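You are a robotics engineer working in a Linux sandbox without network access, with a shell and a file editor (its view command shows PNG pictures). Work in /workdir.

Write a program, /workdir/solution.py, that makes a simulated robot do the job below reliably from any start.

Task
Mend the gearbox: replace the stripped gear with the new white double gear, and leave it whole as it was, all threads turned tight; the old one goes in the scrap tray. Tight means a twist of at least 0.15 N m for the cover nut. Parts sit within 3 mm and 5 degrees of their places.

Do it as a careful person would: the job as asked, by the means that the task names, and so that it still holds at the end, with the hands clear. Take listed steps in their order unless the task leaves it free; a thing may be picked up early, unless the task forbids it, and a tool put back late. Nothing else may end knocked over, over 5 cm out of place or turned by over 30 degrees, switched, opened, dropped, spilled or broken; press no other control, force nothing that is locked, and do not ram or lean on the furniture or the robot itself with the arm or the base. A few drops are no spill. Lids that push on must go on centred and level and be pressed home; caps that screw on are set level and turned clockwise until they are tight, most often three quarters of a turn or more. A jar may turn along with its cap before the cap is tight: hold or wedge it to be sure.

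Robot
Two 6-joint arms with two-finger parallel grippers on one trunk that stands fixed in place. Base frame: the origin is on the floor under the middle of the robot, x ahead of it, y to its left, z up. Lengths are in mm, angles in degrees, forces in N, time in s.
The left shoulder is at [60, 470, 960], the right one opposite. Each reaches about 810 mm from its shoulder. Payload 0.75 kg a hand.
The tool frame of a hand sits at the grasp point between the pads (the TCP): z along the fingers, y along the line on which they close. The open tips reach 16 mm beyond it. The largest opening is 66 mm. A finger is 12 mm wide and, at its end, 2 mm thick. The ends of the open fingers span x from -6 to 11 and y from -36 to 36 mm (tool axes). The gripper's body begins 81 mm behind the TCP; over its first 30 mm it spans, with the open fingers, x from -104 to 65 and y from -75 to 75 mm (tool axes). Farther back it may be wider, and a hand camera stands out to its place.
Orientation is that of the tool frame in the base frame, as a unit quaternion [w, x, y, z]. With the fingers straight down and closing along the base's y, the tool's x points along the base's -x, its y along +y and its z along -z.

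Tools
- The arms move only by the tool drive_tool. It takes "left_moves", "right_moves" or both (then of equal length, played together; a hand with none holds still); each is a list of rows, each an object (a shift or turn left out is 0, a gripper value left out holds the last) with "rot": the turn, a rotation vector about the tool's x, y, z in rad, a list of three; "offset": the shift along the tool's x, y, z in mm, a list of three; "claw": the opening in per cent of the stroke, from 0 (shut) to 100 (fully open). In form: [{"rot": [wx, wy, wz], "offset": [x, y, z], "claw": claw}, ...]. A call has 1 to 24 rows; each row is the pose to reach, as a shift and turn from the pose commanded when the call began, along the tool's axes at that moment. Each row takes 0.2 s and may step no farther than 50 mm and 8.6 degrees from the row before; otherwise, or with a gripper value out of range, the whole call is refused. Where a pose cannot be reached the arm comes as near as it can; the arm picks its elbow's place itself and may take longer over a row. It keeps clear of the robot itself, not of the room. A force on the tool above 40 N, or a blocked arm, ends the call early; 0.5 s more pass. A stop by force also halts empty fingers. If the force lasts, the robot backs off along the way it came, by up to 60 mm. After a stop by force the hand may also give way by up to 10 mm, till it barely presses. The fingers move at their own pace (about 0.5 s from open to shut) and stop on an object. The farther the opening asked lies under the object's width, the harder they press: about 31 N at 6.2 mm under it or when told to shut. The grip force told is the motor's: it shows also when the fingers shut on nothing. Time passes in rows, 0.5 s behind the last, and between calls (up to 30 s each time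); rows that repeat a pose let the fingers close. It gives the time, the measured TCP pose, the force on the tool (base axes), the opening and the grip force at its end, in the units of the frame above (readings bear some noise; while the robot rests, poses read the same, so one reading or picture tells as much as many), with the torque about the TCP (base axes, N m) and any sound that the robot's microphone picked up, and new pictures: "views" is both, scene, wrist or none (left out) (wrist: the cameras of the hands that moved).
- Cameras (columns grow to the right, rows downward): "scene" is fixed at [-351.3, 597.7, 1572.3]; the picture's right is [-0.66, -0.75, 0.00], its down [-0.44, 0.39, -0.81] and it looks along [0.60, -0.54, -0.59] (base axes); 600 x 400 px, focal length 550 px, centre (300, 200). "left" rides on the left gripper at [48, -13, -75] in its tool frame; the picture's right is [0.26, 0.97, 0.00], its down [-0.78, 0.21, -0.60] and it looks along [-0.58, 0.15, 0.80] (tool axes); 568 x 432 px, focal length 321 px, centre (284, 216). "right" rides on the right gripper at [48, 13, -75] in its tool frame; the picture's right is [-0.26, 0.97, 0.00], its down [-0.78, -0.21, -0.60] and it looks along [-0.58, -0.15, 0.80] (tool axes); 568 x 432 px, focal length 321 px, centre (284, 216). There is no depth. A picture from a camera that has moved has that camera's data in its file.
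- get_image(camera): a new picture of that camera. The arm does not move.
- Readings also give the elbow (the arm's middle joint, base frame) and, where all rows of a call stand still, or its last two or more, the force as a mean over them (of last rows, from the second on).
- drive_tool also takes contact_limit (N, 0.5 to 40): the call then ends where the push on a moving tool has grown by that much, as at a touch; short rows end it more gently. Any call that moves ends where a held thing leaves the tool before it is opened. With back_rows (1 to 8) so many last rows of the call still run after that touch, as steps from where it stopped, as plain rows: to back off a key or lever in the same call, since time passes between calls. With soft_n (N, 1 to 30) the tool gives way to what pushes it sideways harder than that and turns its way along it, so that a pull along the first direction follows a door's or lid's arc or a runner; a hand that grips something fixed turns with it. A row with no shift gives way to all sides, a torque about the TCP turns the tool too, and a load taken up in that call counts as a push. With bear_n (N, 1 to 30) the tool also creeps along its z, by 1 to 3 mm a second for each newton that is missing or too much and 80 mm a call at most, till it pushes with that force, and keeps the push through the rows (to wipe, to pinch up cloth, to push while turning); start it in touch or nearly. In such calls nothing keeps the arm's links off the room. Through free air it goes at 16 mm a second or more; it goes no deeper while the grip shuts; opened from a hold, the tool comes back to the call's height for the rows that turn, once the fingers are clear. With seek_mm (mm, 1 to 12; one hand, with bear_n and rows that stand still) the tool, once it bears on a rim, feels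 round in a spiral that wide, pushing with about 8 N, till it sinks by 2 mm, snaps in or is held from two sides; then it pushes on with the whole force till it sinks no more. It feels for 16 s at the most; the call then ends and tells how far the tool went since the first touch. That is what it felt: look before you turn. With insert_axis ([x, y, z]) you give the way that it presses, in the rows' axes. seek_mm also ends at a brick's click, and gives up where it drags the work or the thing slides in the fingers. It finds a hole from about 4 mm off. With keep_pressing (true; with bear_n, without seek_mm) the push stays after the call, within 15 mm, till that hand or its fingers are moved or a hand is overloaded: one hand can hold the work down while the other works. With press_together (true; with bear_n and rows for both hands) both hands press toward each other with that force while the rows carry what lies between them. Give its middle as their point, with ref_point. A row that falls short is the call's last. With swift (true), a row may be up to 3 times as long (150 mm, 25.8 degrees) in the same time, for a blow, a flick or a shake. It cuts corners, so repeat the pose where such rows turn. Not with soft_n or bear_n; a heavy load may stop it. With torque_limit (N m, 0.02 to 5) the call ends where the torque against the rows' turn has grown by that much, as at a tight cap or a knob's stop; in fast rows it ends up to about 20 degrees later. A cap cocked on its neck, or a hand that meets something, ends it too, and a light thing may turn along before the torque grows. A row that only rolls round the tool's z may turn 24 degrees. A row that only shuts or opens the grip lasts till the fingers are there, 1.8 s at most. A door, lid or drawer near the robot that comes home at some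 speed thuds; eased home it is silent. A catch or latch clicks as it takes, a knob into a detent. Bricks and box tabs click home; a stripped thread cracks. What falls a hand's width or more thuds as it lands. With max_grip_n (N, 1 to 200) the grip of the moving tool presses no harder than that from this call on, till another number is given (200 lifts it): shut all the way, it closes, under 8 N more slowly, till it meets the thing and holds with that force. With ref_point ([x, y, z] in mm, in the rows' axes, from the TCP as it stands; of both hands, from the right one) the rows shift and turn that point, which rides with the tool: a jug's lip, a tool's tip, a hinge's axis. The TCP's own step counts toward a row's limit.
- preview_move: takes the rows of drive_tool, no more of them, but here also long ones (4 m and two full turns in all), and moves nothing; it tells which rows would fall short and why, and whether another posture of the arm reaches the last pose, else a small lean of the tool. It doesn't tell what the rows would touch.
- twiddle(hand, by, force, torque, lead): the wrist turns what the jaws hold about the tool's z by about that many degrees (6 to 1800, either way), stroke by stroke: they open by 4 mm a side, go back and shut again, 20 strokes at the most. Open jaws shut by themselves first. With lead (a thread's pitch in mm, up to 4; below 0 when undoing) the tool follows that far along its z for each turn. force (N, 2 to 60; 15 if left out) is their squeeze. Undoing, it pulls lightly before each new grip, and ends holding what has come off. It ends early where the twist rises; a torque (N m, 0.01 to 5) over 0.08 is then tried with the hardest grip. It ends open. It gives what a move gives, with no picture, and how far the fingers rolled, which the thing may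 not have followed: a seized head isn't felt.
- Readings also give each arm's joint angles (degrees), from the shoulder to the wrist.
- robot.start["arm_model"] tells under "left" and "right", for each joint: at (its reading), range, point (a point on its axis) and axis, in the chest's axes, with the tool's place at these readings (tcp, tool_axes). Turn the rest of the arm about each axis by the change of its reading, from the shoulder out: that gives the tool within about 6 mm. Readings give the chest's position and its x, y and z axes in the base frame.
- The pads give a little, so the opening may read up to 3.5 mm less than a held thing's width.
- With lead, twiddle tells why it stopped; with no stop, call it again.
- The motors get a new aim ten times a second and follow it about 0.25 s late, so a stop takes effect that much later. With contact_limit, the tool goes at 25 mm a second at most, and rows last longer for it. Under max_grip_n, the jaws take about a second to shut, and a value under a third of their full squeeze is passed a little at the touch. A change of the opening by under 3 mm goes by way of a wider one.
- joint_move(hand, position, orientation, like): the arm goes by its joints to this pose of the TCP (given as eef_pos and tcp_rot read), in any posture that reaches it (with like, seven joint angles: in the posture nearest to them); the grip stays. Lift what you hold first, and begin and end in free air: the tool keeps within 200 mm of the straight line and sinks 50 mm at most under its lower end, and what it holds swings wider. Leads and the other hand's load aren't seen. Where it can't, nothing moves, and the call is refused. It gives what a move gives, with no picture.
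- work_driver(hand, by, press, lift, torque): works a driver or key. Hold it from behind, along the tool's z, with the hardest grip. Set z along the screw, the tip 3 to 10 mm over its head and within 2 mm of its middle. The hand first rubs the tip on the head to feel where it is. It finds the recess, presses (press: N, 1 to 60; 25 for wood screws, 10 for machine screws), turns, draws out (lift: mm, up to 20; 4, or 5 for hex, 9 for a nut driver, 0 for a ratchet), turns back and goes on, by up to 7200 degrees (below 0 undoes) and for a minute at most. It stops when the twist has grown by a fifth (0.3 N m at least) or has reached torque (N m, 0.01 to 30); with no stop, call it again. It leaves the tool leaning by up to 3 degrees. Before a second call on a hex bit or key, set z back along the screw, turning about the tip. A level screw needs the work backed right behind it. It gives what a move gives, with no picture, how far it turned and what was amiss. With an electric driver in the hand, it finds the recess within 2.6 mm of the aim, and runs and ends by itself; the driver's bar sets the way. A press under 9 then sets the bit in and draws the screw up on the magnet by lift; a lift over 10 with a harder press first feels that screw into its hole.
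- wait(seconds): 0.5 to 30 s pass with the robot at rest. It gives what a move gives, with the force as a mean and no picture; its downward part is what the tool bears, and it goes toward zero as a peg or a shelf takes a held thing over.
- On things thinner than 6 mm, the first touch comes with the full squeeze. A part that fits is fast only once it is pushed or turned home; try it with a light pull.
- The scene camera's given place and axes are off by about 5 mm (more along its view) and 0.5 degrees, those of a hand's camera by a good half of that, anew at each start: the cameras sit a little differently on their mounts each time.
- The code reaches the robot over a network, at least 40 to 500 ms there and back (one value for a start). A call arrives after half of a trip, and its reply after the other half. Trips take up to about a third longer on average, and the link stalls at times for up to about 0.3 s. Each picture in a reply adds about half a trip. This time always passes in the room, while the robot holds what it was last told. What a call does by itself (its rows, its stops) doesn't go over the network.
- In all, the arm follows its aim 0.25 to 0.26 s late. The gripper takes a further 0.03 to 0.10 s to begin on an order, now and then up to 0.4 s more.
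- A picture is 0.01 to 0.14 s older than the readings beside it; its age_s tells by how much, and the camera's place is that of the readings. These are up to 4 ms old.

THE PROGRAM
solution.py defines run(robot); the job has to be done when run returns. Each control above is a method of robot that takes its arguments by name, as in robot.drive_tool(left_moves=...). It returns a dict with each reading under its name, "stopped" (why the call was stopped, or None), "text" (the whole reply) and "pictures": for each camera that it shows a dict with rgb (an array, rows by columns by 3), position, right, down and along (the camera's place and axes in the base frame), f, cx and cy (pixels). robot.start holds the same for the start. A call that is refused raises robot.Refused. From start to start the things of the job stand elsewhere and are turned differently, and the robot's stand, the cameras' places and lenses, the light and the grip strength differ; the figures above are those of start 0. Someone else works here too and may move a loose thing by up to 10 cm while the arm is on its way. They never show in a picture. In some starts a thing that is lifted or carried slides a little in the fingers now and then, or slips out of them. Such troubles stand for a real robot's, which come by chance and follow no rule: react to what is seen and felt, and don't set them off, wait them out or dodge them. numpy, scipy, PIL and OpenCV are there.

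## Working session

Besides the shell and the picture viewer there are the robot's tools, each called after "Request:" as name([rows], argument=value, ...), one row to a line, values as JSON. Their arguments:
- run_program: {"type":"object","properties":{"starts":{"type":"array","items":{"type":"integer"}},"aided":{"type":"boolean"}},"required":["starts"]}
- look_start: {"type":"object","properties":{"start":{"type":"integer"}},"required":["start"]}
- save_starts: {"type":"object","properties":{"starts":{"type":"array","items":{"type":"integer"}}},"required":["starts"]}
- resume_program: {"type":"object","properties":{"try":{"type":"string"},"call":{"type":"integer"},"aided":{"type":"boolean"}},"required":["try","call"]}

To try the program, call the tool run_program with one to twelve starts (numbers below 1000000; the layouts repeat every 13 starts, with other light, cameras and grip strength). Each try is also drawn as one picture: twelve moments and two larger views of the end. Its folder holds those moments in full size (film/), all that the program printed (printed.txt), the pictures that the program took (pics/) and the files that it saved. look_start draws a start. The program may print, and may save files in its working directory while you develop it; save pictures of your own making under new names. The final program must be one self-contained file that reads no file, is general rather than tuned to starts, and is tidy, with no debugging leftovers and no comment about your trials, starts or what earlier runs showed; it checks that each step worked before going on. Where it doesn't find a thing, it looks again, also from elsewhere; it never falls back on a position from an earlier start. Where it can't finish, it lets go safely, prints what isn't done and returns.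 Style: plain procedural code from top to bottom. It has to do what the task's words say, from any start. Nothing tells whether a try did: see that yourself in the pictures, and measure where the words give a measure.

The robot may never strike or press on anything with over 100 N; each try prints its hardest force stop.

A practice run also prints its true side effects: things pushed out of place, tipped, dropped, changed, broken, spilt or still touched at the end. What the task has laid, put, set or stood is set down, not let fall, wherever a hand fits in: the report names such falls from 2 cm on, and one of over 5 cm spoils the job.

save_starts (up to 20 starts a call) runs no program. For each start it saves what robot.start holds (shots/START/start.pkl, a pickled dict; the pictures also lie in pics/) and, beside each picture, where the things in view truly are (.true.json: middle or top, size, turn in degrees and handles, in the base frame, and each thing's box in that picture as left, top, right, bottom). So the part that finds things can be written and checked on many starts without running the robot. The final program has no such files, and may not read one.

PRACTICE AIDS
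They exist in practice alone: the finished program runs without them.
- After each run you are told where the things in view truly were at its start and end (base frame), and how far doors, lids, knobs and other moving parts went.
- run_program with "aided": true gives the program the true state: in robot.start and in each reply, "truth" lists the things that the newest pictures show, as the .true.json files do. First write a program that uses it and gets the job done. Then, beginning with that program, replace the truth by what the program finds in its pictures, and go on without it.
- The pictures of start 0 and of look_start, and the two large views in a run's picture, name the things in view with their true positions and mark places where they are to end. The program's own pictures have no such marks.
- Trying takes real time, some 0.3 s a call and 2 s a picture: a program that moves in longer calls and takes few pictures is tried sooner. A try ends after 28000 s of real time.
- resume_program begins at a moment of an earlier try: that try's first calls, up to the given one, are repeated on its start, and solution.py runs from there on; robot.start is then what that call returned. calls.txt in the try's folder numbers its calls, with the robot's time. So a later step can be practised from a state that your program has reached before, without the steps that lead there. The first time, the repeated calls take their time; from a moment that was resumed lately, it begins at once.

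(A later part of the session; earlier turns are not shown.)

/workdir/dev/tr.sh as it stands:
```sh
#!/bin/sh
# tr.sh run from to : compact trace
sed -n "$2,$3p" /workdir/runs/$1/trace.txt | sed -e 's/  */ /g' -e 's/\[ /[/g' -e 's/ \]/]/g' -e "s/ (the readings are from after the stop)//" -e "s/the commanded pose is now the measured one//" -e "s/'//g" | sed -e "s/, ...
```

Request:
run_program(starts=[45,46,47,48,49,50,51,52,53,54,55,56], aided=true)

```text
start 45: the program ran to its end; ended at 725 s after 511 calls; force stops 0; side effects: none; picture: runs/018_start45/film.png
truly, at the start (base frame, mm): gearbox frame middle [390.0, 20.0, 769.0], turned -84.0 degrees; pinion middle [385.0, 63.0, 772.0], turned -84.0 degrees; white double gear middle [319.0, -145.0, 737.0], turned 126.0 degrees; blue gear middle [393.0, -12.0, 789.0], turned -84.0 degrees; gearbox cover middle [390.0, 20.0, 806.0], turned -84.0 degrees; cover nut middle [381.0, 95.0, 817.0], turned -84.0 degrees; cover nut middle [398.0, -56.0, 817.0], turned -84.0 degrees; stripped gear middle [390.0, 26.0, 783.0], turned -84.0 degrees; scrap tray top [379.0, 215.0, 724.0], turned -77.0 degrees; scrap tray middle [379.0, 215.0, 734.0], turned -77.0 degrees; insulated screwdriver middle [494.0, -133.0, 726.0], turned 180.0 degrees; short link middle [539.0, -141.0, 728.0], turned -110.0 degrees; circuit board middle [520.0, -290.0, 726.0], turned -85.0 degrees; test probe middle [504.0, 240.0, 726.0], turned -90.0 degrees; printed wheel middle [522.0, 348.0, 760.0], turned to 0.0 degrees (shut 0.0, open 360.0); long link middle [547.0, 30.0, 728.0], turned -82.0 degrees
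truly, at the end (base frame, mm): gearbox frame middle [385.0, 26.0, 769.0], turned -90.0 degrees; pinion middle [386.0, 70.0, 772.0], turned -62.0 degrees; white double gear middle [386.0, 32.0, 783.0], turned 105.0 degrees; blue gear middle [386.0, -6.0, 789.0], turned -139.0 degrees; gearbox cover middle [385.0, 26.0, 806.0], turned -90.0 degrees; cover nut middle [386.0, 102.0, 817.0], turned -88.0 degrees; cover nut middle [385.0, -50.0, 817.0], turned 118.0 degrees; stripped gear middle [380.0, 215.0, 741.0], turned -72.0 degrees; scrap tray top [379.0, 215.0, 724.0], turned -77.0 degrees; scrap tray middle [379.0, 215.0, 734.0], turned -77.0 degrees; printed wheel middle [522.0, 348.0, 760.0], turned to 0.0 degrees (shut 0.0, open 360.0); motor test rig middle [522.0, 420.0, 751.0], turned -90.0 degrees; test probe middle [504.0, 240.0, 726.0], turned -90.0 degrees
truly, parts that move: printed wheel turns from 0 (shut) to 360 (open) degrees: 0 at the start, 0 to 0 on the way, 0 at the end; speed knob turns from 0 (shut) to 270 (open) degrees: 0 at the start, 0 to 0 on the way, 0 at the end; space bar slides from 0 (shut) to 2 (open) mm: -0 at the start, -0 to -0 on the way, -0 at the end; direction switch turns from -25 (shut) to 25 (open) degrees: -0 at the start, -0 to -0 on the way, -0 at the end; enter key slides from 0 (shut) to 2 (open) mm: -0 at the start, -0 to -0 on the way, -0 at the end
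Once more: the right nut is not where it was

start 46: the program ran to its end; ended at 822 s after 551 calls; force stops 0; side effects: none; picture: runs/018_start46/film.png
truly, at the start (base frame, mm): gearbox frame middle [465.0, -133.0, 769.0], turned -129.0 degrees; pinion middle [492.0, -99.0, 772.0], turned -129.0 degrees; white double gear middle [325.0, -222.0, 737.0], turned -180.0 degrees; blue gear middle [444.0, -158.0, 789.0], turned -129.0 degrees; gearbox cover middle [465.0, -133.0, 806.0], turned -129.0 degrees; cover nut middle [513.0, -74.0, 817.0], turned -129.0 degrees; cover nut middle [416.0, -192.0, 817.0], turned -129.0 degrees; stripped gear middle [469.0, -129.0, 783.0], turned -129.0 degrees; scrap tray top [583.0, 59.0, 724.0], turned -158.0 degrees; scrap tray middle [583.0, 59.0, 734.0], turned -158.0 degrees; insulated screwdriver middle [432.0, -337.0, 726.0], turned 135.0 degrees; short link middle [458.0, -374.0, 728.0], turned -155.0 degrees; circuit board middle [340.0, -467.0, 726.0], turned -130.0 degrees; long link middle [585.0, -259.0, 728.0], turned -127.0 degrees
truly, at the end (base frame, mm): gearbox frame middle [461.0, -134.0, 769.0], turned -130.0 degrees; pinion middle [489.0, -100.0, 772.0], turned 178.0 degrees; white double gear middle [465.0, -129.0, 783.0], turned 129.0 degrees; blue gear middle [441.0, -158.0, 789.0], turned 167.0 degrees; gearbox cover middle [462.0, -133.0, 806.0], turned -130.0 degrees; cover nut middle [510.0, -75.0, 817.0], turned 116.0 degrees; cover nut middle [413.0, -192.0, 817.0], turned 123.0 degrees; stripped gear middle [589.0, 70.0, 741.0], turned -101.0 degrees; scrap tray top [582.0, 59.0, 724.0], turned -158.0 degrees; circuit board middle [340.0, -467.0, 726.0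], turned -130.0 degrees; cross screwdriver middle [389.0, -573.0, 735.0], turned -131.0 degrees; short link middle [458.0, -374.0, 728.0], turned -155.0 degrees; insulated screwdriver middle [432.0, -337.0, 726.0], turned 135.0 degrees; pen middle [389.0, -643.0, 725.0], turned -123.0 degrees; iron cord middle [264.0, -700.0, 726.0]; solder dispenser middle [467.0, -629.0, 729.0], turned 145.0 degrees
truly, parts that move: printed wheel turns from 0 (shut) to 360 (open) degrees: 0 at the start, 0 to 0 on the way, 0 at the end; direction switch turns from -25 (shut) to 25 (open) degrees: -0 at the start, -0 to -0 on the way, -0 at the end; speed knob turns from 0 (shut) to 270 (open) degrees: 0 at the start, 0 to 0 on the way, 0 at the end
Once more: the white gear did not go on

start 47: the program ran to its end; ended at 752 s after 486 calls; force stops 0; side effects: none; picture: runs/018_start47/film.png
truly, at the start (base frame, mm): gearbox frame middle [428.0, -34.0, 769.0], turned -72.0 degrees; pinion middle [415.0, 8.0, 772.0], turned -72.0 degrees; white double gear middle [348.0, -195.0, 737.0], turned -46.0 degrees; blue gear middle [438.0, -65.0, 789.0], turned -72.0 degrees; gearbox cover middle [428.0, -34.0, 806.0], turned -72.0 degrees; cover nut middle [405.0, 38.0, 817.0], turned -72.0 degrees; cover nut middle [452.0, -107.0, 817.0], turned -72.0 degrees; stripped gear middle [428.0, -28.0, 783.0], turned -72.0 degrees; scrap tray top [403.0, 216.0, 724.0], turned -94.0 degrees; insulated screwdriver middle [544.0, -183.0, 726.0], turned 180.0 degrees; short link middle [589.0, -191.0, 728.0], turned -110.0 degrees; circuit board middle [570.0, -340.0, 726.0], turned -85.0 degrees; scrap tray middle [403.0, 216.0, 734.0], turned -94.0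 degrees; long link middle [597.0, -20.0, 728.0], turned -82.0 degrees; cross screwdriver middle [680.0, -380.0, 735.0], turned -86.0 degrees
truly, at the end (base frame, mm): gearbox frame middle [425.0, -34.0, 769.0], turned -75.0 degrees; pinion middle [413.0, 9.0, 772.0], turned -63.0 degrees; white double gear middle [423.0, -28.0, 783.0], turned -82.0 degrees; blue gear middle [433.0, -65.0, 789.0], turned -98.0 degrees; gearbox cover middle [425.0, -34.0, 806.0], turned -75.0 degrees; cover nut middle [405.0, 39.0, 817.0], turned -70.0 degrees; stripped gear middle [410.0, 213.0, 741.0], turned -57.0 degrees; scrap tray top [403.0, 216.0, 724.0], turned -94.0 degrees; scrap tray middle [403.0, 216.0, 734.0], turned -94.0 degrees; motor test rig middle [572.0, 370.0, 751.0], turned -90.0 degrees; printed wheel middle [572.0, 298.0, 760.0], turned to 0.0 degrees (shut 0.0, open 360.0); circuit board middle [570.0, -340.0, 726.0], turned -85.0 degrees; test probe middle [554.0, 190.0, 726.0], turned -90.0 degrees; black meter lead middle [640.0, 390.0, 732.0]
truly, parts that move: printed wheel turns from 0 (shut) to 360 (open) degrees: 0 at the start, 0 to 0 on the way, 0 at the end; speed knob turns from 0 (shut) to 270 (open) degrees: 0 at the start, 0 to 0 on the way, 0 at the end; space bar slides from 0 (shut) to 2 (open) mm: -0 at the start, -0 to -0 on the way, -0 at the end; meter dial turns from 0 (shut) to 270 (open) degrees: 0 at the start, 0 to 0 on the way, 0 at the end; direction switch turns from -25 (shut) to 25 (open) degrees: -0 at the start, -0 to -0 on the way, -0 at the end

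start 48: the program ran to its end; ended at 940 s after 503 calls; force stops 0; side effects: none; picture: runs/018_start48/film.png
truly, at the start (base frame, mm): gearbox frame middle [391.0, 83.0, 769.0], turned -85.0 degrees; pinion middle [387.0, 127.0, 772.0], turned -85.0 degrees; white double gear middle [502.0, -66.0, 737.0], turned 22.0 degrees; blue gear middle [393.0, 51.0, 789.0], turned -85.0 degrees; gearbox cover middle [391.0, 83.0, 806.0], turned -85.0 degrees; cover nut middle [385.0, 159.0, 817.0], turned -85.0 degrees; cover nut middle [397.0, 7.0, 817.0], turned -85.0 degrees; stripped gear middle [391.0, 89.0, 783.0], turned -85.0 degrees; scrap tray top [518.0, 169.0, 724.0], turned 176.0 degrees; scrap tray middle [518.0, 169.0, 734.0], turned 176.0 degrees; test probe middle [604.0, 240.0, 726.0], turned -90.0 degrees; printed wheel middle [622.0, 348.0, 760.0], turned to 0.0 degrees (shut 0.0, open 360.0)
truly, at the end (base frame, mm): gearbox frame middle [385.0, 91.0, 769.0], turned -86.0 degrees; pinion middle [383.0, 135.0, 772.0], turned -82.0 degrees; white double gear middle [385.0, 97.0, 783.0], turned 21.0 degrees; blue gear middle [387.0, 60.0, 789.0], turned -39.0 degrees; gearbox cover middle [386.0, 92.0, 806.0], turned -86.0 degrees; cover nut middle [380.0, 167.0, 817.0], turned -112.0 degrees; cover nut middle [390.0, 16.0, 817.0], turned -86.0 degrees; stripped gear middle [519.0, 163.0, 741.0], turned -72.0 degrees; scrap tray top [518.0, 169.0, 724.0], turned 176.0 degrees; speed knob middle [609.0, 482.0, 752.0], turned to 0.0 degrees (shut 0.0, open 270.0); printed wheel middle [622.0, 348.0, 760.0], turned to 0.0 degrees (shut 0.0, open 360.0); scrap tray middle [518.0, 169.0, 734.0], turned 176.0 degrees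; motor test rig middle [622.0, 420.0, 751.0], turned -90.0 degrees
truly, parts that move: printed wheel turns from 0 (shut) to 360 (open) degrees: 0 at the start, 0 to 0 on the way, 0 at the end; speed knob turns from 0 (shut) to 270 (open) degrees: 0 at the start, 0 to 0 on the way, 0 at the end; direction switch turns from -25 (shut) to 25 (open) degrees: -0 at the start, -0 to -0 on the way, -0 at the end; meter dial turns from 0 (shut) to 270 (open) degrees: 0 at the start, 0 to 0 on the way, 0 at the end; space bar slides from 0 (shut) to 2 (open) mm: -0 at the start, -0 to -0 on the way, -0 at the end

start 49: the program ran to its end; ended at 668 s after 475 calls; force stops 0; side effects: none; picture: runs/018_start49/film.png
truly, at the start (base frame, mm): gearbox frame middle [428.0, -7.0, 769.0], turned -57.0 degrees; pinion middle [404.0, 30.0, 772.0], turned -57.0 degrees; white double gear middle [402.0, -180.0, 737.0], turned 54.0 degrees; blue gear middle [445.0, -34.0, 789.0], turned -57.0 degrees; gearbox cover middle [428.0, -7.0, 806.0], turned -57.0 degrees; cover nut middle [387.0, 57.0, 817.0], turned -57.0 degrees; cover nut middle [469.0, -71.0, 817.0], turned -57.0 degrees; stripped gear middle [426.0, -2.0, 783.0], turned -57.0 degrees; scrap tray top [403.0, 199.0, 724.0], turned -111.0 degrees; scrap tray middle [403.0, 199.0, 734.0], turned -111.0 degrees; test probe middle [554.0, 190.0, 726.0], turned -90.0 degrees; printed wheel middle [572.0, 298.0, 760.0], turned to 0.0 degrees (shut 0.0, open 360.0); motor test rig middle [572.0, 370.0, 751.0], turned -90.0 degrees; USB cable middle [662.0, 221.0, 735.0]; long link middle [597.0, -20.0, 728.0], turned -82.0 degrees; red meter lead middle [640.0, 35.0, 726.0]
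truly, at the end (base frame, mm): gearbox frame middle [422.0, -9.0, 769.0], turned -59.0 degrees; pinion middle [400.0, 29.0, 772.0], turned -13.0 degrees; white double gear middle [419.0, -3.0, 783.0], turned 29.0 degrees; blue gear middle [439.0, -36.0, 789.0], turned -70.0 degrees; gearbox cover middle [423.0, -8.0, 806.0], turned -59.0 degrees; cover nut middle [320.0, 315.0, 727.0], turned -44.0 degrees; cover nut middle [672.0, 18.0, 731.0], turned 42.0 degrees; stripped gear middle [399.0, 204.0, 741.0], turned -39.0 degrees; scrap tray top [403.0, 199.0, 724.0], turned -111.0 degrees; scrap tray middle [403.0, 199.0, 734.0], turned -111.0 degrees; speed knob middle [559.0, 432.0, 752.0], turned to 0.0 degrees (shut 0.0, open 270.0); printed wheel middle [572.0, 298.0, 760.0], turned to 0.0 degrees (shut 0.0, open 360.0); motor test rig middle [572.0, 370.0, 751.0], turned -90.0 degrees; circuit board middle [570.0, -340.0, 726.0], turned -85.0 degrees; test probe middle [554.0, 190.0, 726.0], turned -90.0 degrees; motor return lead middle [598.0, 534.0, 726.0]
truly, parts that move: printed wheel turns from 0 (shut) to 360 (open) degrees: 0 at the start, 0 to 0 on the way, 0 at the end; speed knob turns from 0 (shut) to 270 (open) degrees: 0 at the start, 0 to 0 on the way, 0 at the end; space bar slides from 0 (shut) to 2 (open) mm: -0 at the start, -0 to -0 on the way, -0 at the end; direction switch turns from -25 (shut) to 25 (open) degrees: -0 at the start, -0 to -0 on the way, -0 at the end; enter key slides from 0 (shut) to 2 (open) mm: -0 at the start, -0 to -0 on the way, -0 at the end
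Once more: the cover slipped out of the hand
Once more: the fingers are not round the right nut
Once more: the right nut is nowhere to be seen
Once more: the right nut is nowhere to be seen
Once more: the right nut is nowhere to be seen
Stopped: the right nut is nowhere to be seen
Not done: refit right nut; refit left nut; slide_back

start 50: the program ran to its end; ended at 738 s after 543 calls; force stops 0; side effects: none; picture: runs/018_start50/film.png
truly, at the start (base frame, mm): gearbox frame middle [439.0, -57.0, 769.0], turned -121.0 degrees; pinion middle [462.0, -19.0, 772.0], turned -121.0 degrees; white double gear middle [574.0, -123.0, 737.0], turned 71.0 degrees; blue gear middle [423.0, -84.0, 789.0], turned -121.0 degrees; gearbox cover middle [439.0, -57.0, 806.0], turned -121.0 degrees; cover nut middle [478.0, 9.0, 817.0], turned -121.0 degrees; cover nut middle [401.0, -122.0, 817.0], turned -121.0 degrees; stripped gear middle [443.0, -52.0, 783.0], turned -121.0 degrees; scrap tray top [591.0, 72.0, 724.0], turned -144.0 degrees; insulated screwdriver middle [468.0, -301.0, 726.0], turned 135.0 degrees; short link middle [493.0, -339.0, 728.0], turned -155.0 degrees; circuit board middle [375.0, -431.0, 726.0], turned -130.0 degrees; long link middle [620.0, -224.0, 728.0], turned -127.0 degrees; cross screwdriver middle [424.0, -537.0, 735.0], turned -131.0 degrees
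truly, at the end (base frame, mm): gearbox frame middle [434.0, -53.0, 769.0], turned -121.0 degrees; pinion middle [457.0, -15.0, 772.0], turned -120.0 degrees; white double gear middle [437.0, -47.0, 783.0], turned 15.0 degrees; blue gear middle [418.0, -80.0, 789.0], turned 177.0 degrees; gearbox cover middle [435.0, -53.0, 806.0], turned -121.0 degrees; cover nut middle [473.0, 13.0, 817.0], turned 128.0 degrees; cover nut middle [395.0, -118.0, 817.0], turned 103.0 degrees; stripped gear middle [592.0, 70.0, 741.0], turned -95.0 degrees; scrap tray top [591.0, 72.0, 724.0], turned -144.0 degrees; circuit board middle [375.0, -431.0, 726.0], turned -130.0 degrees; cross screwdriver middle [424.0, -537.0, 735.0], turned -131.0 degrees; short link middle [493.0, -339.0, 728.0], turned -155.0 degrees; insulated screwdriver middle [468.0, -301.0, 726.0], turned 135.0 degrees; pen middle [424.0, -608.0, 725.0], turned -123.0 degrees; iron cord middle [299.0, -665.0, 726.0]; solder dispenser middle [502.0, -594.0, 729.0], turned 145.0 degrees
truly, parts that move: printed wheel turns from 0 (shut) to 360 (open) degrees: 0 at the start, 0 to 0 on the way, 0 at the end; enter key slides from 0 (shut) to 2 (open) mm: -0 at the start, -0 to -0 on the way, -0 at the end; space bar slides from 0 (shut) to 2 (open) mm: -0 at the start, -0 to -0 on the way, -0 at the end; direction switch turns from -25 (shut) to 25 (open) degrees: -0 at the start, -0 to -0 on the way, -0 at the end
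Once more: the cover slipped out of the hand
Once more: the cover is not where it was

start 51: the program ran to its end; ended at 49 s after 29 calls; force stops 0; side effects: none; picture: runs/018_start51/film.png
truly, at the start (base frame, mm): gearbox frame middle [379.0, 59.0, 769.0], turned -65.0 degrees; pinion middle [361.0, 99.0, 772.0], turned -65.0 degrees; white double gear middle [333.0, -137.0, 737.0], turned -110.0 degrees; blue gear middle [393.0, 30.0, 789.0], turned -65.0 degrees; gearbox cover middle [379.0, 59.0, 806.0], turned -65.0 degrees; cover nut middle [347.0, 128.0, 817.0], turned -65.0 degrees; cover nut middle [411.0, -10.0, 817.0], turned -65.0 degrees; stripped gear middle [378.0, 65.0, 783.0], turned -65.0 degrees; scrap tray top [380.0, 242.0, 724.0], turned -72.0 degrees; scrap tray middle [380.0, 242.0, 734.0], turned -72.0 degrees; insulated screwdriver middle [544.0, -83.0, 726.0], turned 180.0 degrees; short link middle [589.0, -91.0, 728.0], turned -110.0 degrees; circuit board middle [570.0, -240.0, 726.0], turned -85.0 degrees; test probe middle [554.0, 290.0, 726.0], turned -90.0 degrees; printed wheel middle [572.0, 398.0, 760.0], turned to 0.0 degrees (shut 0.0, open 360.0); long link middle [597.0, 80.0, 728.0], turned -82.0 degrees
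truly, at the end (base frame, mm): gearbox frame middle [379.0, 59.0, 769.0], turned -65.0 degrees; pinion middle [361.0, 99.0, 772.0], turned -65.0 degrees; white double gear middle [333.0, -137.0, 737.0], turned -110.0 degrees; blue gear middle [393.0, 30.0, 789.0], turned -65.0 degrees; gearbox cover middle [379.0, 59.0, 806.0], turned -65.0 degrees; cover nut middle [347.0, 128.0, 817.0], turned -65.0 degrees; cover nut middle [411.0, -10.0, 817.0], turned -65.0 degrees; stripped gear middle [378.0, 65.0, 783.0], turned -65.0 degrees; scrap tray top [380.0, 242.0, 724.0], turned -72.0 degrees; scrap tray middle [380.0, 242.0, 734.0], turned -72.0 degrees; printed wheel middle [572.0, 398.0, 760.0], turned to 0.0 degrees (shut 0.0, open 360.0); motor test rig middle [572.0, 470.0, 751.0], turned -90.0 degrees; circuit board middle [570.0, -240.0, 726.0], turned -85.0 degrees
truly, parts that move: printed wheel turns from 0 (shut) to 360 (open) degrees: 0 at the start, 0 to 0 on the way, 0 at the end; speed knob turns from 0 (shut) to 270 (open) degrees: 0 at the start, 0 to 0 on the way, 0 at the end
Stopped: the left hand's pictures of the gearbox do not agree
Not done: remove left nut; remove right nut; remove cover; remove blue gear; scrap stripped gear; refit white gear; refit blue gear; refit cover; refit right nut; refit left nut; slide_back

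start 52: the program ran to its end; ended at 770 s after 521 calls; force stops 0; side effects: none; picture: runs/018_start52/film.png
truly, at the start (base frame, mm): gearbox frame middle [447.0, 52.0, 769.0], turned -106.0 degrees; pinion middle [459.0, 95.0, 772.0], turned -106.0 degrees; white double gear middle [389.0, -131.0, 737.0], turned 9.0 degrees; blue gear middle [439.0, 22.0, 789.0], turned -106.0 degrees; gearbox cover middle [447.0, 52.0, 806.0], turned -106.0 degrees; cover nut middle [468.0, 125.0, 817.0], turned -106.0 degrees; cover nut middle [427.0, -21.0, 817.0], turned -106.0 degrees; stripped gear middle [450.0, 58.0, 783.0], turned -106.0 degrees; scrap tray top [472.0, 218.0, 724.0], turned -92.0 degrees; scrap tray middle [472.0, 218.0, 734.0], turned -92.0 degrees; printed wheel middle [622.0, 348.0, 760.0], turned to 0.0 degrees (shut 0.0, open 360.0); insulated screwdriver middle [594.0, -133.0, 726.0], turned 180.0 degrees; test probe middle [604.0, 240.0, 726.0], turned -90.0 degrees; short link middle [639.0, -141.0, 728.0], turned -110.0 degrees; motor test rig middle [622.0, 420.0, 751.0], turned -90.0 degrees; speed knob middle [609.0, 482.0, 752.0], turned to 0.0 degrees (shut 0.0, open 270.0)
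truly, at the end (base frame, mm): gearbox frame middle [439.0, 49.0, 769.0], turned -111.0 degrees; pinion middle [455.0, 90.0, 772.0], turned -94.0 degrees; white double gear middle [441.0, 55.0, 783.0], turned -23.0 degrees; blue gear middle [427.0, 19.0, 789.0], turned -68.0 degrees; gearbox cover middle [439.0, 49.0, 806.0], turned -111.0 degrees; cover nut middle [466.0, 120.0, 817.0], turned -117.0 degrees; cover nut middle [411.0, -22.0, 817.0], turned -171.0 degrees; stripped gear middle [469.0, 223.0, 741.0], turned -89.0 degrees; scrap tray top [472.0, 218.0, 724.0], turned -92.0 degrees; scrap tray middle [472.0, 218.0, 734.0], turned -92.0 degrees; printed wheel middle [622.0, 348.0, 760.0], turned to 0.0 degrees (shut 0.0, open 360.0); motor test rig middle [622.0, 420.0, 751.0], turned -90.0 degrees; circuit board middle [620.0, -290.0, 726.0], turned -85.0 degrees
truly, parts that move: printed wheel turns from 0 (shut) to 360 (open) degrees: 0 at the start, 0 to 0 on the way, 0 at the end; speed knob turns from 0 (shut) to 270 (open) degrees: 0 at the start, 0 to 0 on the way, 0 at the end; direction switch turns from -25 (shut) to 25 (open) degrees: -0 at the start, -0 to -0 on the way, -0 at the end; meter dial turns from 0 (shut) to 270 (open) degrees: 0 at the start, 0 to 0 on the way, 0 at the end

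start 53: the program ran to its end; ended at 880 s after 525 calls; force stops 0; side effects: none; picture: runs/018_start53/film.png
truly, at the start (base frame, mm): gearbox frame middle [338.0, 27.0, 769.0], turned -68.0 degrees; pinion middle [321.0, 68.0, 772.0], turned -68.0 degrees; white double gear middle [353.0, -154.0, 737.0], turned -25.0 degrees; blue gear middle [350.0, -3.0, 789.0], turned -68.0 degrees; gearbox cover middle [338.0, 27.0, 806.0], turned -68.0 degrees; cover nut middle [309.0, 97.0, 817.0], turned -68.0 degrees; cover nut middle [366.0, -44.0, 817.0], turned -68.0 degrees; stripped gear middle [336.0, 33.0, 783.0], turned -68.0 degrees; scrap tray top [402.0, 241.0, 724.0], turned -83.0 degrees; scrap tray middle [402.0, 241.0, 734.0], turned -83.0 degrees; insulated screwdriver middle [494.0, -133.0, 726.0], turned 180.0 degrees; test probe middle [504.0, 240.0, 726.0], turned -90.0 degrees; printed wheel middle [522.0, 348.0, 760.0], turned to 0.0 degrees (shut 0.0, open 360.0); short link middle [539.0, -141.0, 728.0], turned -110.0 degrees; long link middle [547.0, 30.0, 728.0], turned -82.0 degrees; USB cable middle [612.0, 271.0, 735.0]
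truly, at the end (base frame, mm): gearbox frame middle [333.0, 33.0, 769.0], turned -71.0 degrees; pinion middle [319.0, 74.0, 772.0], turned -115.0 degrees; white double gear middle [331.0, 38.0, 783.0], turned -38.0 degrees; blue gear middle [343.0, 2.0, 789.0], turned -99.0 degrees; gearbox cover middle [333.0, 32.0, 806.0], turned -71.0 degrees; cover nut middle [308.0, 105.0, 817.0], turned -122.0 degrees; cover nut middle [357.0, -39.0, 817.0], turned -149.0 degrees; stripped gear middle [409.0, 243.0, 741.0], turned -43.0 degrees; scrap tray top [402.0, 241.0, 724.0], turned -83.0 degrees; scrap tray middle [402.0, 241.0, 734.0], turned -83.0 degrees; printed wheel middle [522.0, 348.0, 760.0], turned to 0.0 degrees (shut 0.0, open 360.0); speed knob middle [509.0, 482.0, 752.0], turned to 0.0 degrees (shut 0.0, open 270.0); motor test rig middle [522.0, 420.0, 751.0], turned -90.0 degrees; circuit board middle [520.0, -290.0, 726.0], turned -85.0 degrees; test probe middle [504.0, 240.0, 726.0], turned -90.0 degrees; USB plug middle [598.0, 402.0, 752.0], turned -96.0 degrees
truly, parts that move: printed wheel turns from 0 (shut) to 360 (open) degrees: 0 at the start, 0 to 0 on the way, 0 at the end; speed knob turns from 0 (shut) to 270 (open) degrees: 0 at the start, 0 to 0 on the way, 0 at the end; direction switch turns from -25 (shut) to 25 (open) degrees: -0 at the start, -0 to -0 on the way, -0 at the end
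Once more: the cover slipped out of the hand
Once more: the blue gear slipped out of the hand
Once more: the right nut is not where it was

start 54: the program ran to its end; ended at 657 s after 468 calls; force stops 0; side effects: none; picture: runs/018_start54/film.png
truly, at the start (base frame, mm): gearbox frame middle [440.0, 39.0, 769.0], turned -104.0 degrees; pinion middle [451.0, 82.0, 772.0], turned -104.0 degrees; white double gear middle [397.0, -133.0, 737.0], turned -80.0 degrees; blue gear middle [432.0, 8.0, 789.0], turned -104.0 degrees; gearbox cover middle [440.0, 39.0, 806.0], turned -104.0 degrees; cover nut middle [459.0, 113.0, 817.0], turned -104.0 degrees; cover nut middle [421.0, -34.0, 817.0], turned -104.0 degrees; stripped gear middle [442.0, 45.0, 783.0], turned -104.0 degrees; scrap tray top [490.0, 225.0, 724.0], turned -117.0 degrees; scrap tray middle [490.0, 225.0, 734.0], turned -117.0 degrees; test probe middle [604.0, 240.0, 726.0], turned -90.0 degrees; long link middle [647.0, 30.0, 728.0], turned -82.0 degrees; printed wheel middle [622.0, 348.0, 760.0], turned to 0.0 degrees (shut 0.0, open 360.0)
truly, at the end (base frame, mm): gearbox frame middle [434.0, 38.0, 769.0], turned -103.0 degrees; pinion middle [444.0, 81.0, 772.0], turned -88.0 degrees; white double gear middle [435.0, 44.0, 783.0], turned -98.0 degrees; blue gear middle [426.0, 7.0, 789.0], turned -64.0 degrees; gearbox cover middle [434.0, 39.0, 806.0], turned -104.0 degrees; cover nut middle [452.0, 112.0, 817.0], turned -117.0 degrees; cover nut middle [416.0, -36.0, 817.0], turned 162.0 degrees; stripped gear middle [490.0, 228.0, 741.0], turned -84.0 degrees; scrap tray top [490.0, 225.0, 724.0], turned -117.0 degrees; scrap tray middle [490.0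, 225.0, 734.0], turned -117.0 degrees; printed wheel middle [622.0, 348.0, 760.0], turned to 0.0 degrees (shut 0.0, open 360.0); circuit board middle [620.0, -290.0, 726.0], turned -85.0 degrees
truly, parts that move: printed wheel turns from 0 (shut) to 360 (open) degrees: 0 at the start, 0 to 0 on the way, 0 at the end; speed knob turns from 0 (shut) to 270 (open) degrees: 0 at the start, 0 to 0 on the way, 0 at the end; meter dial turns from 0 (shut) to 270 (open) degrees: 0 at the start, 0 to 0 on the way, 0 at the end; direction switch turns from -25 (shut) to 25 (open) degrees: -0 at the start, -0 to -0 on the way, -0 at the end

start 55: the program ran to its end; ended at 888 s after 529 calls; force stops 0; side effects: none; picture: runs/018_start55/film.png
truly, at the start (base frame, mm): gearbox frame middle [434.0, -48.0, 769.0], turned -88.0 degrees; pinion middle [432.0, -4.0, 772.0], turned -88.0 degrees; white double gear middle [311.0, -82.0, 737.0], turned -177.0 degrees; blue gear middle [435.0, -80.0, 789.0], turned -88.0 degrees; gearbox cover middle [434.0, -48.0, 806.0], turned -88.0 degrees; cover nut middle [431.0, 28.0, 817.0], turned -88.0 degrees; cover nut middle [436.0, -124.0, 817.0], turned -88.0 degrees; stripped gear middle [435.0, -42.0, 783.0], turned -88.0 degrees; scrap tray top [321.0, 159.0, 724.0], turned -89.0 degrees; scrap tray middle [321.0, 159.0, 734.0], turned -89.0 degrees; test probe middle [504.0, 140.0, 726.0], turned -90.0 degrees; printed wheel middle [522.0, 248.0, 760.0], turned to 0.0 degrees (shut 0.0, open 360.0); insulated screwdriver middle [494.0, -233.0, 726.0], turned 180.0 degrees; short link middle [539.0, -241.0, 728.0], turned -110.0 degrees; long link middle [547.0, -70.0, 728.0], turned -82.0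 degrees; USB cable middle [612.0, 171.0, 735.0]
truly, at the end (base frame, mm): gearbox frame middle [414.0, -34.0, 769.0], turned -95.0 degrees; pinion middle [417.0, 10.0, 772.0], turned -122.0 degrees; white double gear middle [414.0, -27.0, 783.0], turned 138.0 degrees; gearbox cover middle [413.0, -34.0, 806.0], turned -95.0 degrees; cover nut middle [420.0, 42.0, 817.0], turned -166.0 degrees; stripped gear middle [323.0, 164.0, 741.0], turned -88.0 degrees; scrap tray top [321.0, 159.0, 724.0], turned -89.0 degrees; circuit board middle [520.0, -390.0, 726.0], turned -85.0 degrees; motor test rig middle [522.0, 320.0, 751.0], turned -90.0 degrees; scrap tray middle [321.0, 159.0, 734.0], turned -89.0 degrees; printed wheel middle [522.0, 248.0, 760.0], turned to 0.0 degrees (shut 0.0, open 360.0); insulated screwdriver middle [494.0, -233.0, 726.0], turned 180.0 degrees; short link middle [539.0, -241.0, 728.0], turned -110.0 degrees; black meter lead middle [590.0, 340.0, 732.0]; cross screwdriver middle [630.0, -430.0, 735.0], turned -86.0 degrees; test probe middle [504.0, 140.0, 726.0], turned -90.0 degrees
truly, parts that move: printed wheel turns from 0 (shut) to 360 (open) degrees: 0 at the start, 0 to 0 on the way, 0 at the end; speed knob turns from 0 (shut) to 270 (open) degrees: 0 at the start, 0 to 0 on the way, 0 at the end; meter dial turns from 0 (shut) to 270 (open) degrees: 0 at the start, 0 to 0 on the way, 0 at the end; space bar slides from 0 (shut) to 2 (open) mm: -0 at the start, -0 to -0 on the way, -0 at the end; direction switch turns from -25 (shut) to 25 (open) degrees: -0 at the start, -0 to -0 on the way, -0 at the end

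start 56: the program ran to its end; ended at 622 s after 447 calls; force stops 0; side effects: none; picture: runs/018_start56/film.png
truly, at the start (base frame, mm): gearbox frame middle [313.0, 184.0, 769.0], turned -108.0 degrees; pinion middle [327.0, 225.0, 772.0], turned -108.0 degrees; white double gear middle [291.0, -39.0, 737.0], turned 156.0 degrees; blue gear middle [303.0, 153.0, 789.0], turned -108.0 degrees; gearbox cover middle [313.0, 184.0, 806.0], turned -108.0 degrees; cover nut middle [337.0, 256.0, 817.0], turned -108.0 degrees; cover nut middle [290.0, 111.0, 817.0], turned -108.0 degrees; stripped gear middle [316.0, 189.0, 783.0], turned -108.0 degrees; scrap tray top [342.0, 367.0, 724.0], turned -80.0 degrees; insulated screwdriver middle [444.0, 17.0, 726.0], turned 180.0 degrees; short link middle [489.0, 9.0, 728.0], turned -110.0 degrees; printed wheel middle [472.0, 498.0, 760.0], turned to 0.0 degrees (shut 0.0, open 360.0); scrap tray middle [342.0, 367.0, 734.0], turned -80.0 degrees; long link middle [497.0, 180.0, 728.0], turned -82.0 degrees; test probe middle [454.0, 390.0, 726.0], turned -90.0 degrees; circuit board middle [470.0, -140.0, 726.0], turned -85.0 degrees
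truly, at the end (base frame, mm): gearbox frame middle [313.0, 189.0, 769.0], turned -109.0 degrees; pinion middle [328.0, 231.0, 772.0], turned -93.0 degrees; white double gear middle [316.0, 195.0, 783.0], turned -159.0 degrees; blue gear middle [303.0, 159.0, 789.0], turned -72.0 degrees; gearbox cover middle [314.0, 190.0, 806.0], turned -109.0 degrees; cover nut middle [338.0, 261.0, 817.0], turned -128.0 degrees; cover nut middle [289.0, 117.0, 817.0], turned -122.0 degrees; stripped gear middle [339.0, 367.0, 741.0], turned -76.0 degrees; scrap tray top [342.0, 366.0, 724.0], turned -80.0 degrees; scrap tray middle [342.0, 366.0, 734.0], turned -80.0 degrees; printed wheel middle [472.0, 498.0, 760.0], turned to 0.0 degrees (shut 0.0, open 360.0); test probe middle [457.0, 411.0, 726.0], turned -77.0 degrees; motor test rig middle [472.0, 570.0, 751.0], turned -90.0 degrees; USB cable middle [563.0, 421.0, 735.0]; USB plug middle [548.0, 552.0, 752.0], turned -96.0 degrees; long link middle [497.0, 180.0, 728.0], turned -82.0 degrees
truly, parts that move: printed wheel turns from 0 (shut) to 360 (open) degrees: 0 at the start, 0 to 0 on the way, 0 at the end; spray button slides from 0 (shut) to 6 (open) mm: -0 at the start, -0 to -0 on the way, -0 at the end; speed knob turns from 0 (shut) to 270 (open) degrees: 0 at the start, 0 to 0 on the way, 0 at the end; space bar slides from 0 (shut) to 2 (open) mm: -0 at the start, -0 to -0 on the way, -0 at the end; direction switch turns from -25 (shut) to 25 (open) degrees: -0 at the start, -0 to -0 on the way, -0 at the end; meter dial turns from 0 (shut) to 270 (open) degrees: 0 at the start, 0 to 0 on the way, 0 at the end
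```

```bash
cd /workdir; dev/tr.sh 018_start51 1 60 220; grep -n '!!!!!\|=====\|-----' runs/018_start49/trace.txt | cut -c1-200
```

```text
 1 t=2 r survey<run [280.7 -199.3 1037.3] off [0.7 0.7 -2.7] F [2.2, 4.9, 1.9] -0.05 w 65.9 0.0 roll 64.2 
 3 t=3 r survey<run [278. -202.5 1041.8] off [-2. -2.5 1.8] F [-3.6, -3.7, -2.7] 0.01 w 65.9 0.1 roll 51.0 
 5 t=6 r travel<retire [271.3 -397.9 1004.2] off [1.5 1.6 4.3] F [0.8, 1.0, 2.3] 0.0 w 65.9 0.1 roll 18.0 
 6 t=8 l survey<run [276.9 199.2 1035.3] off [-3.1 -0.8 -4.7] F [2.9, -5.1, 1.9] 0.05 w 65.9 0.0 roll -64.9 
 8 t=10 l survey<run [277.3 201.1 1042.1] off [-2.7 1.1 2.1] F [-3.2, 4.0, -2.8] -0.01 w 65.9 0.1 roll -51.5 
 10 t=13 l travel<retire [268.5 398.1 1002.4] off [-1.5 -1.4 2.5] F [1.6, -0.5, 2.6] 0.03 w 65.9 0.0 roll -18.6 
 #11 gearbox [368.3 55.3 763.2] -64.3 [ge 0.22, ge 0.23] T(379 59 769 y-65 t0) 
 12 t=19 r travel<view_from_above [351.2 27.4 916.7] off [0.4 1.1 11.7] F [1.5, 1.6, 3.1] -0.02 w 65.9 0.1 roll 0.6 
 #13 <genexpr> gearbox d [-0. -0. 0.] tilt [0.4 -1.3] in tool [-22.2 -8.3 156.6] slack 0.0 [ge 0.16, ge 0.79] T(379 59 769 y-65 t0) 
 #13 <genexpr> gearbox d [-0. 0. 0.] tilt [0.4 -1.3] in tool [-22.2 -8.4 156.6] slack 0.0 [ge 0.79] T(379 59 769 y-65 t0) 
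 #13 <genexpr> gearbox d [-0. 0. 0.] tilt [0.4 -1.3] in tool [-22.3 -8.4 156.6] slack 0.0 [ge 0.79] T(379 59 769 y-65 t0) 
 14 t=22 r travel<view_from_above [361.6 41.8 875.5] off [1.6 1.2 8.8] F [1.6, 1.3, 1.4] 0.0 w 65.9 0.1 roll -0.2 
 #15 <genexpr> gearbox d [0. -0. -0.] tilt [0.2 -0.] in tool [-8.5 -4.4 113.5] slack 0.0 [ge 0.13, ge 0.81] T(379 59 769 y-65 t0) 
 #15 <genexpr> gearbox d [0. 0. -0.] tilt [0.2 -0.] in tool [-8.5 -4.4 113.5] slack 0.0 [ge 0.81] T(379 59 769 y-65 t0) 
 #15 <genexpr> gearbox d [0. 0. -0.] tilt [0.2 -0.] in tool [-8.5 -4.4 113.5] slack 0.0 [ge 0.81] T(379 59 769 y-65 t0) 
 calibrated right [0.9 1.1 0.] [-10.3 -9.1 0.6]
 16 t=27 r travel<retire [267.8 -399.6 996.5] off [-0.3 1.1 5.4] F [-0.3, 0.3, 3.5] 0.02 w 65.9 0.0 roll 20.4 
 17 t=30 l travel<view_from_above [364.1 65.4 920.3] off [1.4 -0.9 7.8] F [0.0, -0.1, 2.1] 0.01 w 65.9 0.0 roll -0.0 
 #18 <genexpr> gearbox d [0. -0. -0.] tilt [1.2 2.6] in tool [0.9 8.7 154.6] slack 0.0 [ge 0.10, ge 0.79] T(379 59 769 y-65 t0) 
 #18 <genexpr> gearbox d [0. -0. -0.] tilt [1.2 2.6] in tool [0.9 8.7 154.6] slack 0.0 [ge 0.79] T(379 59 769 y-65 t0) 
 #18 <genexpr> gearbox d [0. 0. -0.] tilt [1.2 2.6] in tool [0.9 8.7 154.6] slack 0.0 [ge 0.79] T(379 59 769 y-65 t0) 
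 19 t=33 l travel<view_from_above [367. 58.1 881.1] off [1. 0.7 7.1] F [0.1, -0.7, 2.0] 0.0 w 65.9 0.0 roll 0.9 
 #20 <genexpr> gearbox d [0. -0. -0.] tilt [-0.3 1.1] in tool [-0.3 15.4 115.6] slack 0.0 [ge 0.38, ge 0.86] T(379 59 769 y-65 t0) 
 #20 <genexpr> gearbox d [0. 0. -0.] tilt [-0.3 1.1] in tool [-0.3 15.4 115.6] slack 0.0 [ge 0.86] T(379 59 769 y-65 t0) 
 #20 <genexpr> gearbox d [0. 0. -0.] tilt [-0.3 1.1] in tool [-0.3 15.4 115.6] slack 0.0 [ge 0.86] T(379 59 769 y-65 t0) 
 21 t=36 l travel<view_from_above [364.9 62.8 898.8] off [2.9 1. 0.4] F [1.9, -2.6, 1.0] 0.01 w 65.9 0.0 roll 1.3 
 #22 <genexpr> gearbox d [0. 0. -0.] tilt [1. -1.9] in tool [-8.5 17.1 133.7] slack 0.0 [ge 0.07, ge 0.73] T(379 59 769 y-65 t0) 
 #22 <genexpr> gearbox d [0. 0. -0.] tilt [1.1 -1.9] in tool [-8.6 17.1 133.7] slack 0.0 [ge 0.73] T(379 59 769 y-65 t0) 
 #22 <genexpr> gearbox d [0. 0. -0.1] tilt [1.1 -1.9] in tool [-8.6 17.1 133.7] slack 0.0 [ge 0.73] T(379 59 769 y-65 t0) 
 23 t=39 l travel<view_from_above [355.2 72.9 935.8] off [2.3 1.8 -7.3] F [4.0, -5.7, 0.7] -0.01 w 65.9 0.1 roll 0.6 
 #24 <genexpr> gearbox d [0. -0. -0.] tilt [-0.5 1.2] in tool [-21.1 14.8 169.4] slack 0.0 [ge 0.31, ge 0.87] T(379 59 769 y-65 t0) 
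 #24 <genexpr> gearbox d [0. 0. -0.] tilt [-0.5 1.1] in tool [-21.1 14.8 169.4] slack 0.0 [ge 0.87] T(379 59 769 y-65 t0) 
 #24 <genexpr> gearbox d [0. 0. -0.] tilt [-0.5 1.1] in tool [-21.1 14.8 169.4] slack 0.0 [ge 0.87] T(379 59 769 y-65 t0) 
 25 t=41 l travel<view_from_above [365.4 58.1 904.2] off [2. 1. 5.7] F [1.0, -0.7, 2.7] 0.03 w 65.9 0.2 roll 0.6 
 #26 <genexpr> gearbox d [0. -0. -0.] tilt [-0.4 0.9] in tool [2. 15.9 139.3] slack 0.0 [ge 0.60, ge 0.80] T(379 59 769 y-65 t0) 
 #26 <genexpr> gearbox d [0. -0. -0.] tilt [-0.4 0.9] in tool [2. 15.9 139.3] slack 0.0 [ge 0.80] T(379 59 769 y-65 t0) 
 #26 <genexpr> gearbox d [0. 0. -0.] tilt [-0.4 0.9] in tool [2. 15.9 139.3] slack 0.0 [ge 0.80] T(379 59 769 y-65 t0) 
 27 t=44 l travel<view_from_above [356.5 66.7 916.9] off [-0.9 0.4 -1.9] F [2.4, -4.0, 1.9] -0.02 w 65.9 0.1 roll 0.8 
 #28 <genexpr> gearbox d [1.5 1. -2.1] tilt [0.6 -1.6] in tool [-17.2 20.9 151.3] slack 0.0 [ge 0.31, ge 0.73] T(379 59 769 y-65 t0) 
 #28 <genexpr> gearbox d [-0. -0. 0.] tilt [0.3 -1.2] in tool [-15.6 20.2 149.2] slack 0.0 [ge 0.71] T(379 59 769 y-65 t0) 
 #28 <genexpr> gearbox d [1.8 0.9 -2.6] tilt [0.7 -1.7] in tool [-17.6 21. 151.6] slack 0.0 [ge 0.74] T(379 59 769 y-65 t0) 
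!!!!! Stopped: the left hands pictures of the gearbox do not agree []
!!!!! Not done: remove left nut; remove right nut; remove cover; remove blue gear; scrap stripped gear; refit white gear; refit blue gear; refit cover; refit right nut; refit left nut; slide_back []
===== withdraw left
 29 t=49 l travel<retire [268.9 400.3 1003.2] off [-2. 1.2 1.4] F [2.6, -1.4, 2.4] -0.02 w 65.9 0.0 roll -16.1 
 truth frame 379 59 769 y-65 t0; inion 361 99 772 y-65 t0; gear 333 -137 737 y-110 t0; gear 393 30 789 y-65 t0; cover 379 59 806 y-65 t0; r nut 347 128 817 y-65 t0; r nut 411 -10 817 y-65 t0; gear 378 65 783 y-65 t0; tra
===== withdraw right
 truth frame 379 59 769 y-65 t0; inion 361 99 772 y-65 t0; gear 333 -137 737 y-110 t0; gear 393 30 789 y-65 t0; cover 379 59 806 y-65 t0; r nut 347 128 817 y-65 t0; r nut 411 -10 817 y-65 t0; gear 378 65 783 y-65 t0; tra
29:===== remove left nut
101:===== remove right nut
180:===== remove cover
200:===== remove blue gear
221:===== scrap stripped gear
245:===== refit white gear
296:===== refit blue gear
342:===== refit cover
355:!!!!! Once more: the cover slipped out of the hand []
356:----- recover cover [ 410.4 -320.   720. ]
402:===== refit right nut
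457:!!!!! Once more: the fingers are not round the right nut []
458:----- recover right nut [460.2 -69.8 720. ]
469:!!!!! Once more: the right nut is nowhere to be seen ['ri 0.19', 'ri 0.14', 'ri 0.32', 'ri 0.39', 'ri 0.39', 'ri 0.49']
470:----- recover right nut [460.2 -69.8 720. ]
481:!!!!! Once more: the right nut is nowhere to be seen ['ri 0.31', 'ri 0.00', 'ri 0.31', 'ri 0.37', 'ri 0.40', 'ri 0.51']
482:----- recover right nut [460.2 -69.8 720. ]
493:!!!!! Once more: the right nut is nowhere to be seen ['ri 0.21', 'ri 0.14', 'ri 0.35', 'ri 0.33', 'ri 0.52', 'ri 0.38']
494:----- recover right nut [460.2 -69.8 720. ]
505:!!!!! Stopped: the right nut is nowhere to be seen ['ri 0.07', 'ri 0.19', 'ri 0.32', 'ri 0.40', 'ri 0.42', 'ri 0.50']
506:!!!!! Not done: refit right nut; refit left nut; slide_back []
507:===== withdraw right
510:===== withdraw left
```

```bash
cd /workdir; dev/tr.sh 018_start49 420 468 215
```

```text
 #376 gearbox [423.9 -0.6 763.1] -60.4 [ri 0.72, ge 0.82] T(422 -7 769 y-58 t0) grip [2.4 -0.2 19.7] rel [1.7 -1.8 9.] tilt [-0.2 -0.2] H(462 -74 826 y-80 t1)
377 t=530 r lift<lower [463.4 -66.9 860.] off [-1.9 -3.3 -28.9] F [0.3, -0.4, -3.8] 0.01 w 20.7 32.3 roll 14.9 
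378 t=532 r lower<settle [465.3 -65. 839.4] off [3.8 1.5 1.] F [1.9, 0.4, 1.5] 0.0 w 20.7 32.4 roll 14.9 
379 t=532 r relax<settle [464.7 -65.7 838.3] off [1.4 -1. -13.] F [-0.5, -0.8, -1.0] 0.0 w 20.7 31.3 roll 14.9 
380 t=533 r nudge<settle [464.4 -65.9 837.] off [1.9 -1.5 -14.3] F [6.1, 5.6, 0.0] 0.04 w 20.7 32.3 roll 14.9 
381 t=535 r lift<lower [463.7 -65.3 862.2] off [-0.4 -2.5 -27.6] F [0.3, 0.0, -3.6] -0.02 w 20.7 32.2 roll 14.9 
382 t=536 r lower<settle [462.4 -67.2 842.2] off [2.3 -0.3 3.] F [1.4, 1.0, 2.4] 0.04 w 20.7 31.7 roll 14.9 
383 t=537 r relax<settle [462.1 -67.8 839.6] off [0.2 -2.7 -12.5] F [6.4, 6.6, -0.2] 0.06 w 20.7 32.4 roll 15.0 
384 t=538 r nudge<settle [462.7 -66.4 841.5] off [-0.9 -3.6 -10.8] F [-4.7, -4.9, -0.7] 0.03 w 20.7 32.0 roll 15.0 
385 t=539 r nudge<settle [464.2 -64.6 841.9] off [-0.6 -2.8 -10.5] F [1.8, 1.3, -0.2] 0.0 w 20.7 32.4 roll 15.0 
 settled True [0.7 2.3 4.] -> [-0.3 -0.8 -1.7] slant 0.9 swing 0.1
386 t=540 r work_home<put_on [464.7 -64.3 837.7] off [1.7 -0.6 -1.3] F [-5.7, -5.3, 0.9] -0.03 w 20.7 32.7 roll 15.0 
387 t=542 r press_on<work_home [466.5 -62.4 835.] off [3.5 1.3 7.] F [-1.2, -1.1, 9.1] 0.0 w 20.7 32.2 roll 15.0 
 #388 gearbox [423.4 -0.2 763.2] -60.2 [ri 0.71, ge 0.81] T(422 -7 769 y-58 t0) grip [2.4 -0.3 19.7] rel [-0.8 4.2 7.6] tilt [1.1 0.3] H(465 -69 825 y-78 t2)
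389 t=543 r centre_again<work_home [466.1 -63.3 835.6] off [-1.1 -3.9 -22.5] F [9.5, 9.0, -1.3] -0.01 w 20.7 32.4 roll 15.0 
390 t=544 r nudge<centre_again [464.1 -64.5 835.6] off [-0.1 -3.1 -22.1] F [7.1, 7.5, -1.9] -0.01 w 20.7 32.1 roll 14.2 
391 t=545 r centre_again<work_home [463.9 -64.7 835.7] off [-0.3 -3.3 -22.] F [7.4, 8.2, -1.1] 0.03 w 20.7 31.5 roll 14.2 
392 t=546 r centre_again<work_home [463.5 -65.6 834.2] off [2.7 -0.8 1.4] F [-2.1, -3.0, 0.4] -0.02 w 20.7 31.8 roll 14.3 
393 t=563 r press_on<work_home [461. -68.6 832.3] off [0.2 -3.8 6.9] F [-10.7, -13.5, 3.3] 0.02 w 20.3 32.0 roll 18.3 [the right tool went since the first touch: [-2.2, -2.9, -0.9]]
 #394 gearbox [422.5 -2.7 762.8] -61.8 [ri 0.72, ge 0.81] T(421 -9 769 y-60 t0) grip [2.8 -0.4 18.9] rel [0.4 -0.3 6.1] tilt [0.1 -0.8] H(459 -75 823 y-78 t0)
395 t=564 r relax<let_go [462.4 -66.7 834.3] off [-0.9 -4.4 -7.8] F [-9.8, -9.5, -6.9] 0.0 w 20.7 31.5 roll 18.0 
396 t=565 r set_claw<let_go [462.3 -64.1 836.9] off [-1. -1.8 -5.2] F [0.7, 0.6, -0.2] -0.01 w 33.5 0.1 roll 18.0 
397 t=568 r lift<let_go [464. -61.3 876.3] off [-1.9 -1.7 -21.3] F [0.3, -0.9, -3.1] 0.02 w 33.5 0.1 roll 18.2 
399 t=570 r travel<view_from_above [382.3 -45.9 951.] off [-1.1 4. -14.4] F [6.6, 8.3, 1.3] -0.01 w 65.9 0.1 roll 4.0 
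 #401 gearbox [420.6 -3.5 771.] -58.3 [ge 0.75, ge 0.42] T(422 -9 769 y-59 t0) 
402 t=575 r travel<come_down [461.5 -69.2 918.3] off [0. 2.9 7.3] F [-2.9, -2.4, 1.1] -0.01 w 33.1 0.0 roll -76.9 
 #403 gearbox [423.5 -3.9 763.9] -60.7 [ge 0.57] T(422 -9 769 y-59 t0) 
404 t=577 r lower<come_down [459.1 -72.9 856.6] off [-1.5 0.1 7.5] F [-2.0, -1.4, 1.1] -0.05 w 33.1 0.0 roll -76.9 
 #405 gearbox [423.2 -3.4 763.3] -60.7 [ge 0.55, ge 0.55] T(422 -9 769 y-59 t0) 
406 t=579 r lower<come_down [460.2 -71.7 833.3] off [-1.6 -2.1 6.8] F [-3.6, -4.7, 1.3] 0.0 w 33.1 0.1 roll -76.8 
407 t=580 r relax<come_down [461.7 -70.6 833.6] off [-2. -2.9 -5.6] F [4.3, 3.8, -0.1] -0.02 w 33.1 0.0 roll -76.8 
 #408 gearbox [423.4 -3.3 764.2] -61.0 [ge 0.52, ge 0.52] T(422 -9 769 y-59 t0) 
409 t=582 r new_grip<tighten [462. -70.1 835.1] off [-1.7 -2.4 -4.1] F [-3.8, -4.9, -1.2] 0.0 w 33.1 0.0 roll -163.9 
411 t=583 r relax<leave_nut [462. -69.9 835.2] off [-2. -2.5 -5.8] F [0.2, 0.7, -0.8] -0.02 w 33.1 0.0 roll -164.4 
412 t=585 r leave_nut<new_grip [462.8 -68.8 837.4] off [-1.2 -1.4 -3.6] F [5.6, 4.3, 0.5] 0.03 w 33.1 0.1 roll -1.1 
413 t=587 r lift<leave_nut [464.2 -67.9 872.6] off [-2.2 -2.9 -21.4] F [-0.5, -0.3, -3.2] 0.0 w 33.1 0.1 roll -0.3 
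 #414 gearbox [423.8 -2.7 763.4] -60.6 [ri 0.10, ge 0.72] T(422 -9 769 y-59 t0) 
!!!!! Once more: the fingers are not round the right nut []
----- recover right nut [460.2 -69.8 720.]
415 t=589 r lift<recover [463.4 -66.6 903.2] off [-3. -1.6 -21.1] F [-0.3, -1.5, -2.9] 0.01 w 33.1 0.1 roll -0.2 
416 t=590 r travel<view_from_above [457.2 -70.3 883.8] off [-3.3 -1.3 -9.7] F [7.2, 7.8, -0.4] 0.01 w 65.9 0.0 roll 0.5 
418 t=592 r travel<view_from_above [432.2 -92.9 930.8] off [-1.7 5.4 -8.9] F [7.0, 7.4, 0.9] 0.0 w 65.9 0.1 roll 0.8 
420 t=595 r travel<view_from_above [362.3 -101.6 937.3] off [-2.8 6. -1.6] F [4.5, 5.2, 1.7] 0.01 w 65.9 0.1 roll 0.2 
422 t=597 r travel<view_from_above [501.9 -113.9 928.8] off [-4.5 -0.1 1.7] F [3.3, 3.5, 1.3] -0.01 w 65.9 0.0 roll -0.4 
424 t=600 r travel<view_from_above [422.1 10.6 913.6] off [3.7 2.8 -4.2] F [4.7, 6.3, 1.6] -0.01 w 65.9 0.0 roll -0.2 
426 t=603 r travel<view_from_above [410.5 -229.6 942.5] off [-10.8 5.9 8.3] F [2.1, 1.2, 2.3] -0.03 w 65.9 0.0 roll 0.8 
428 t=606 r travel<view_from_above [371.4 -101.6 930.7] off [-2.9 6.6 9.] F [0.7, 0.6, 2.5] 0.01 w 65.9 0.1 roll -0.4 
 fitted [blue gear, cover, white gear] {left nut: 6.0, right nut: 6.0} [ge 0.40, ri 0.10, ri 0.07, ri 0.07, ri 0.15, ri 0.32, ri 0.08, ri 0.09, ri 0.33, ri 0.34, ri 0.45, ri 0.18, ri 0.16, ri 0.03, ri 0.14, ri 0.00,
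 truth frame 422 -9 769 y-59 t0; inion 400 29 772 y-13 t0; gear 419 -3 783 y29 t0; gear 439 -36 789 y-70 t0; cover 423 -8 806 y-59 t0; r nut 320 315 727 y-44 t0; r nut 672 18 731 y42 t90; gear 399 204 741 y-39 t0; t
```

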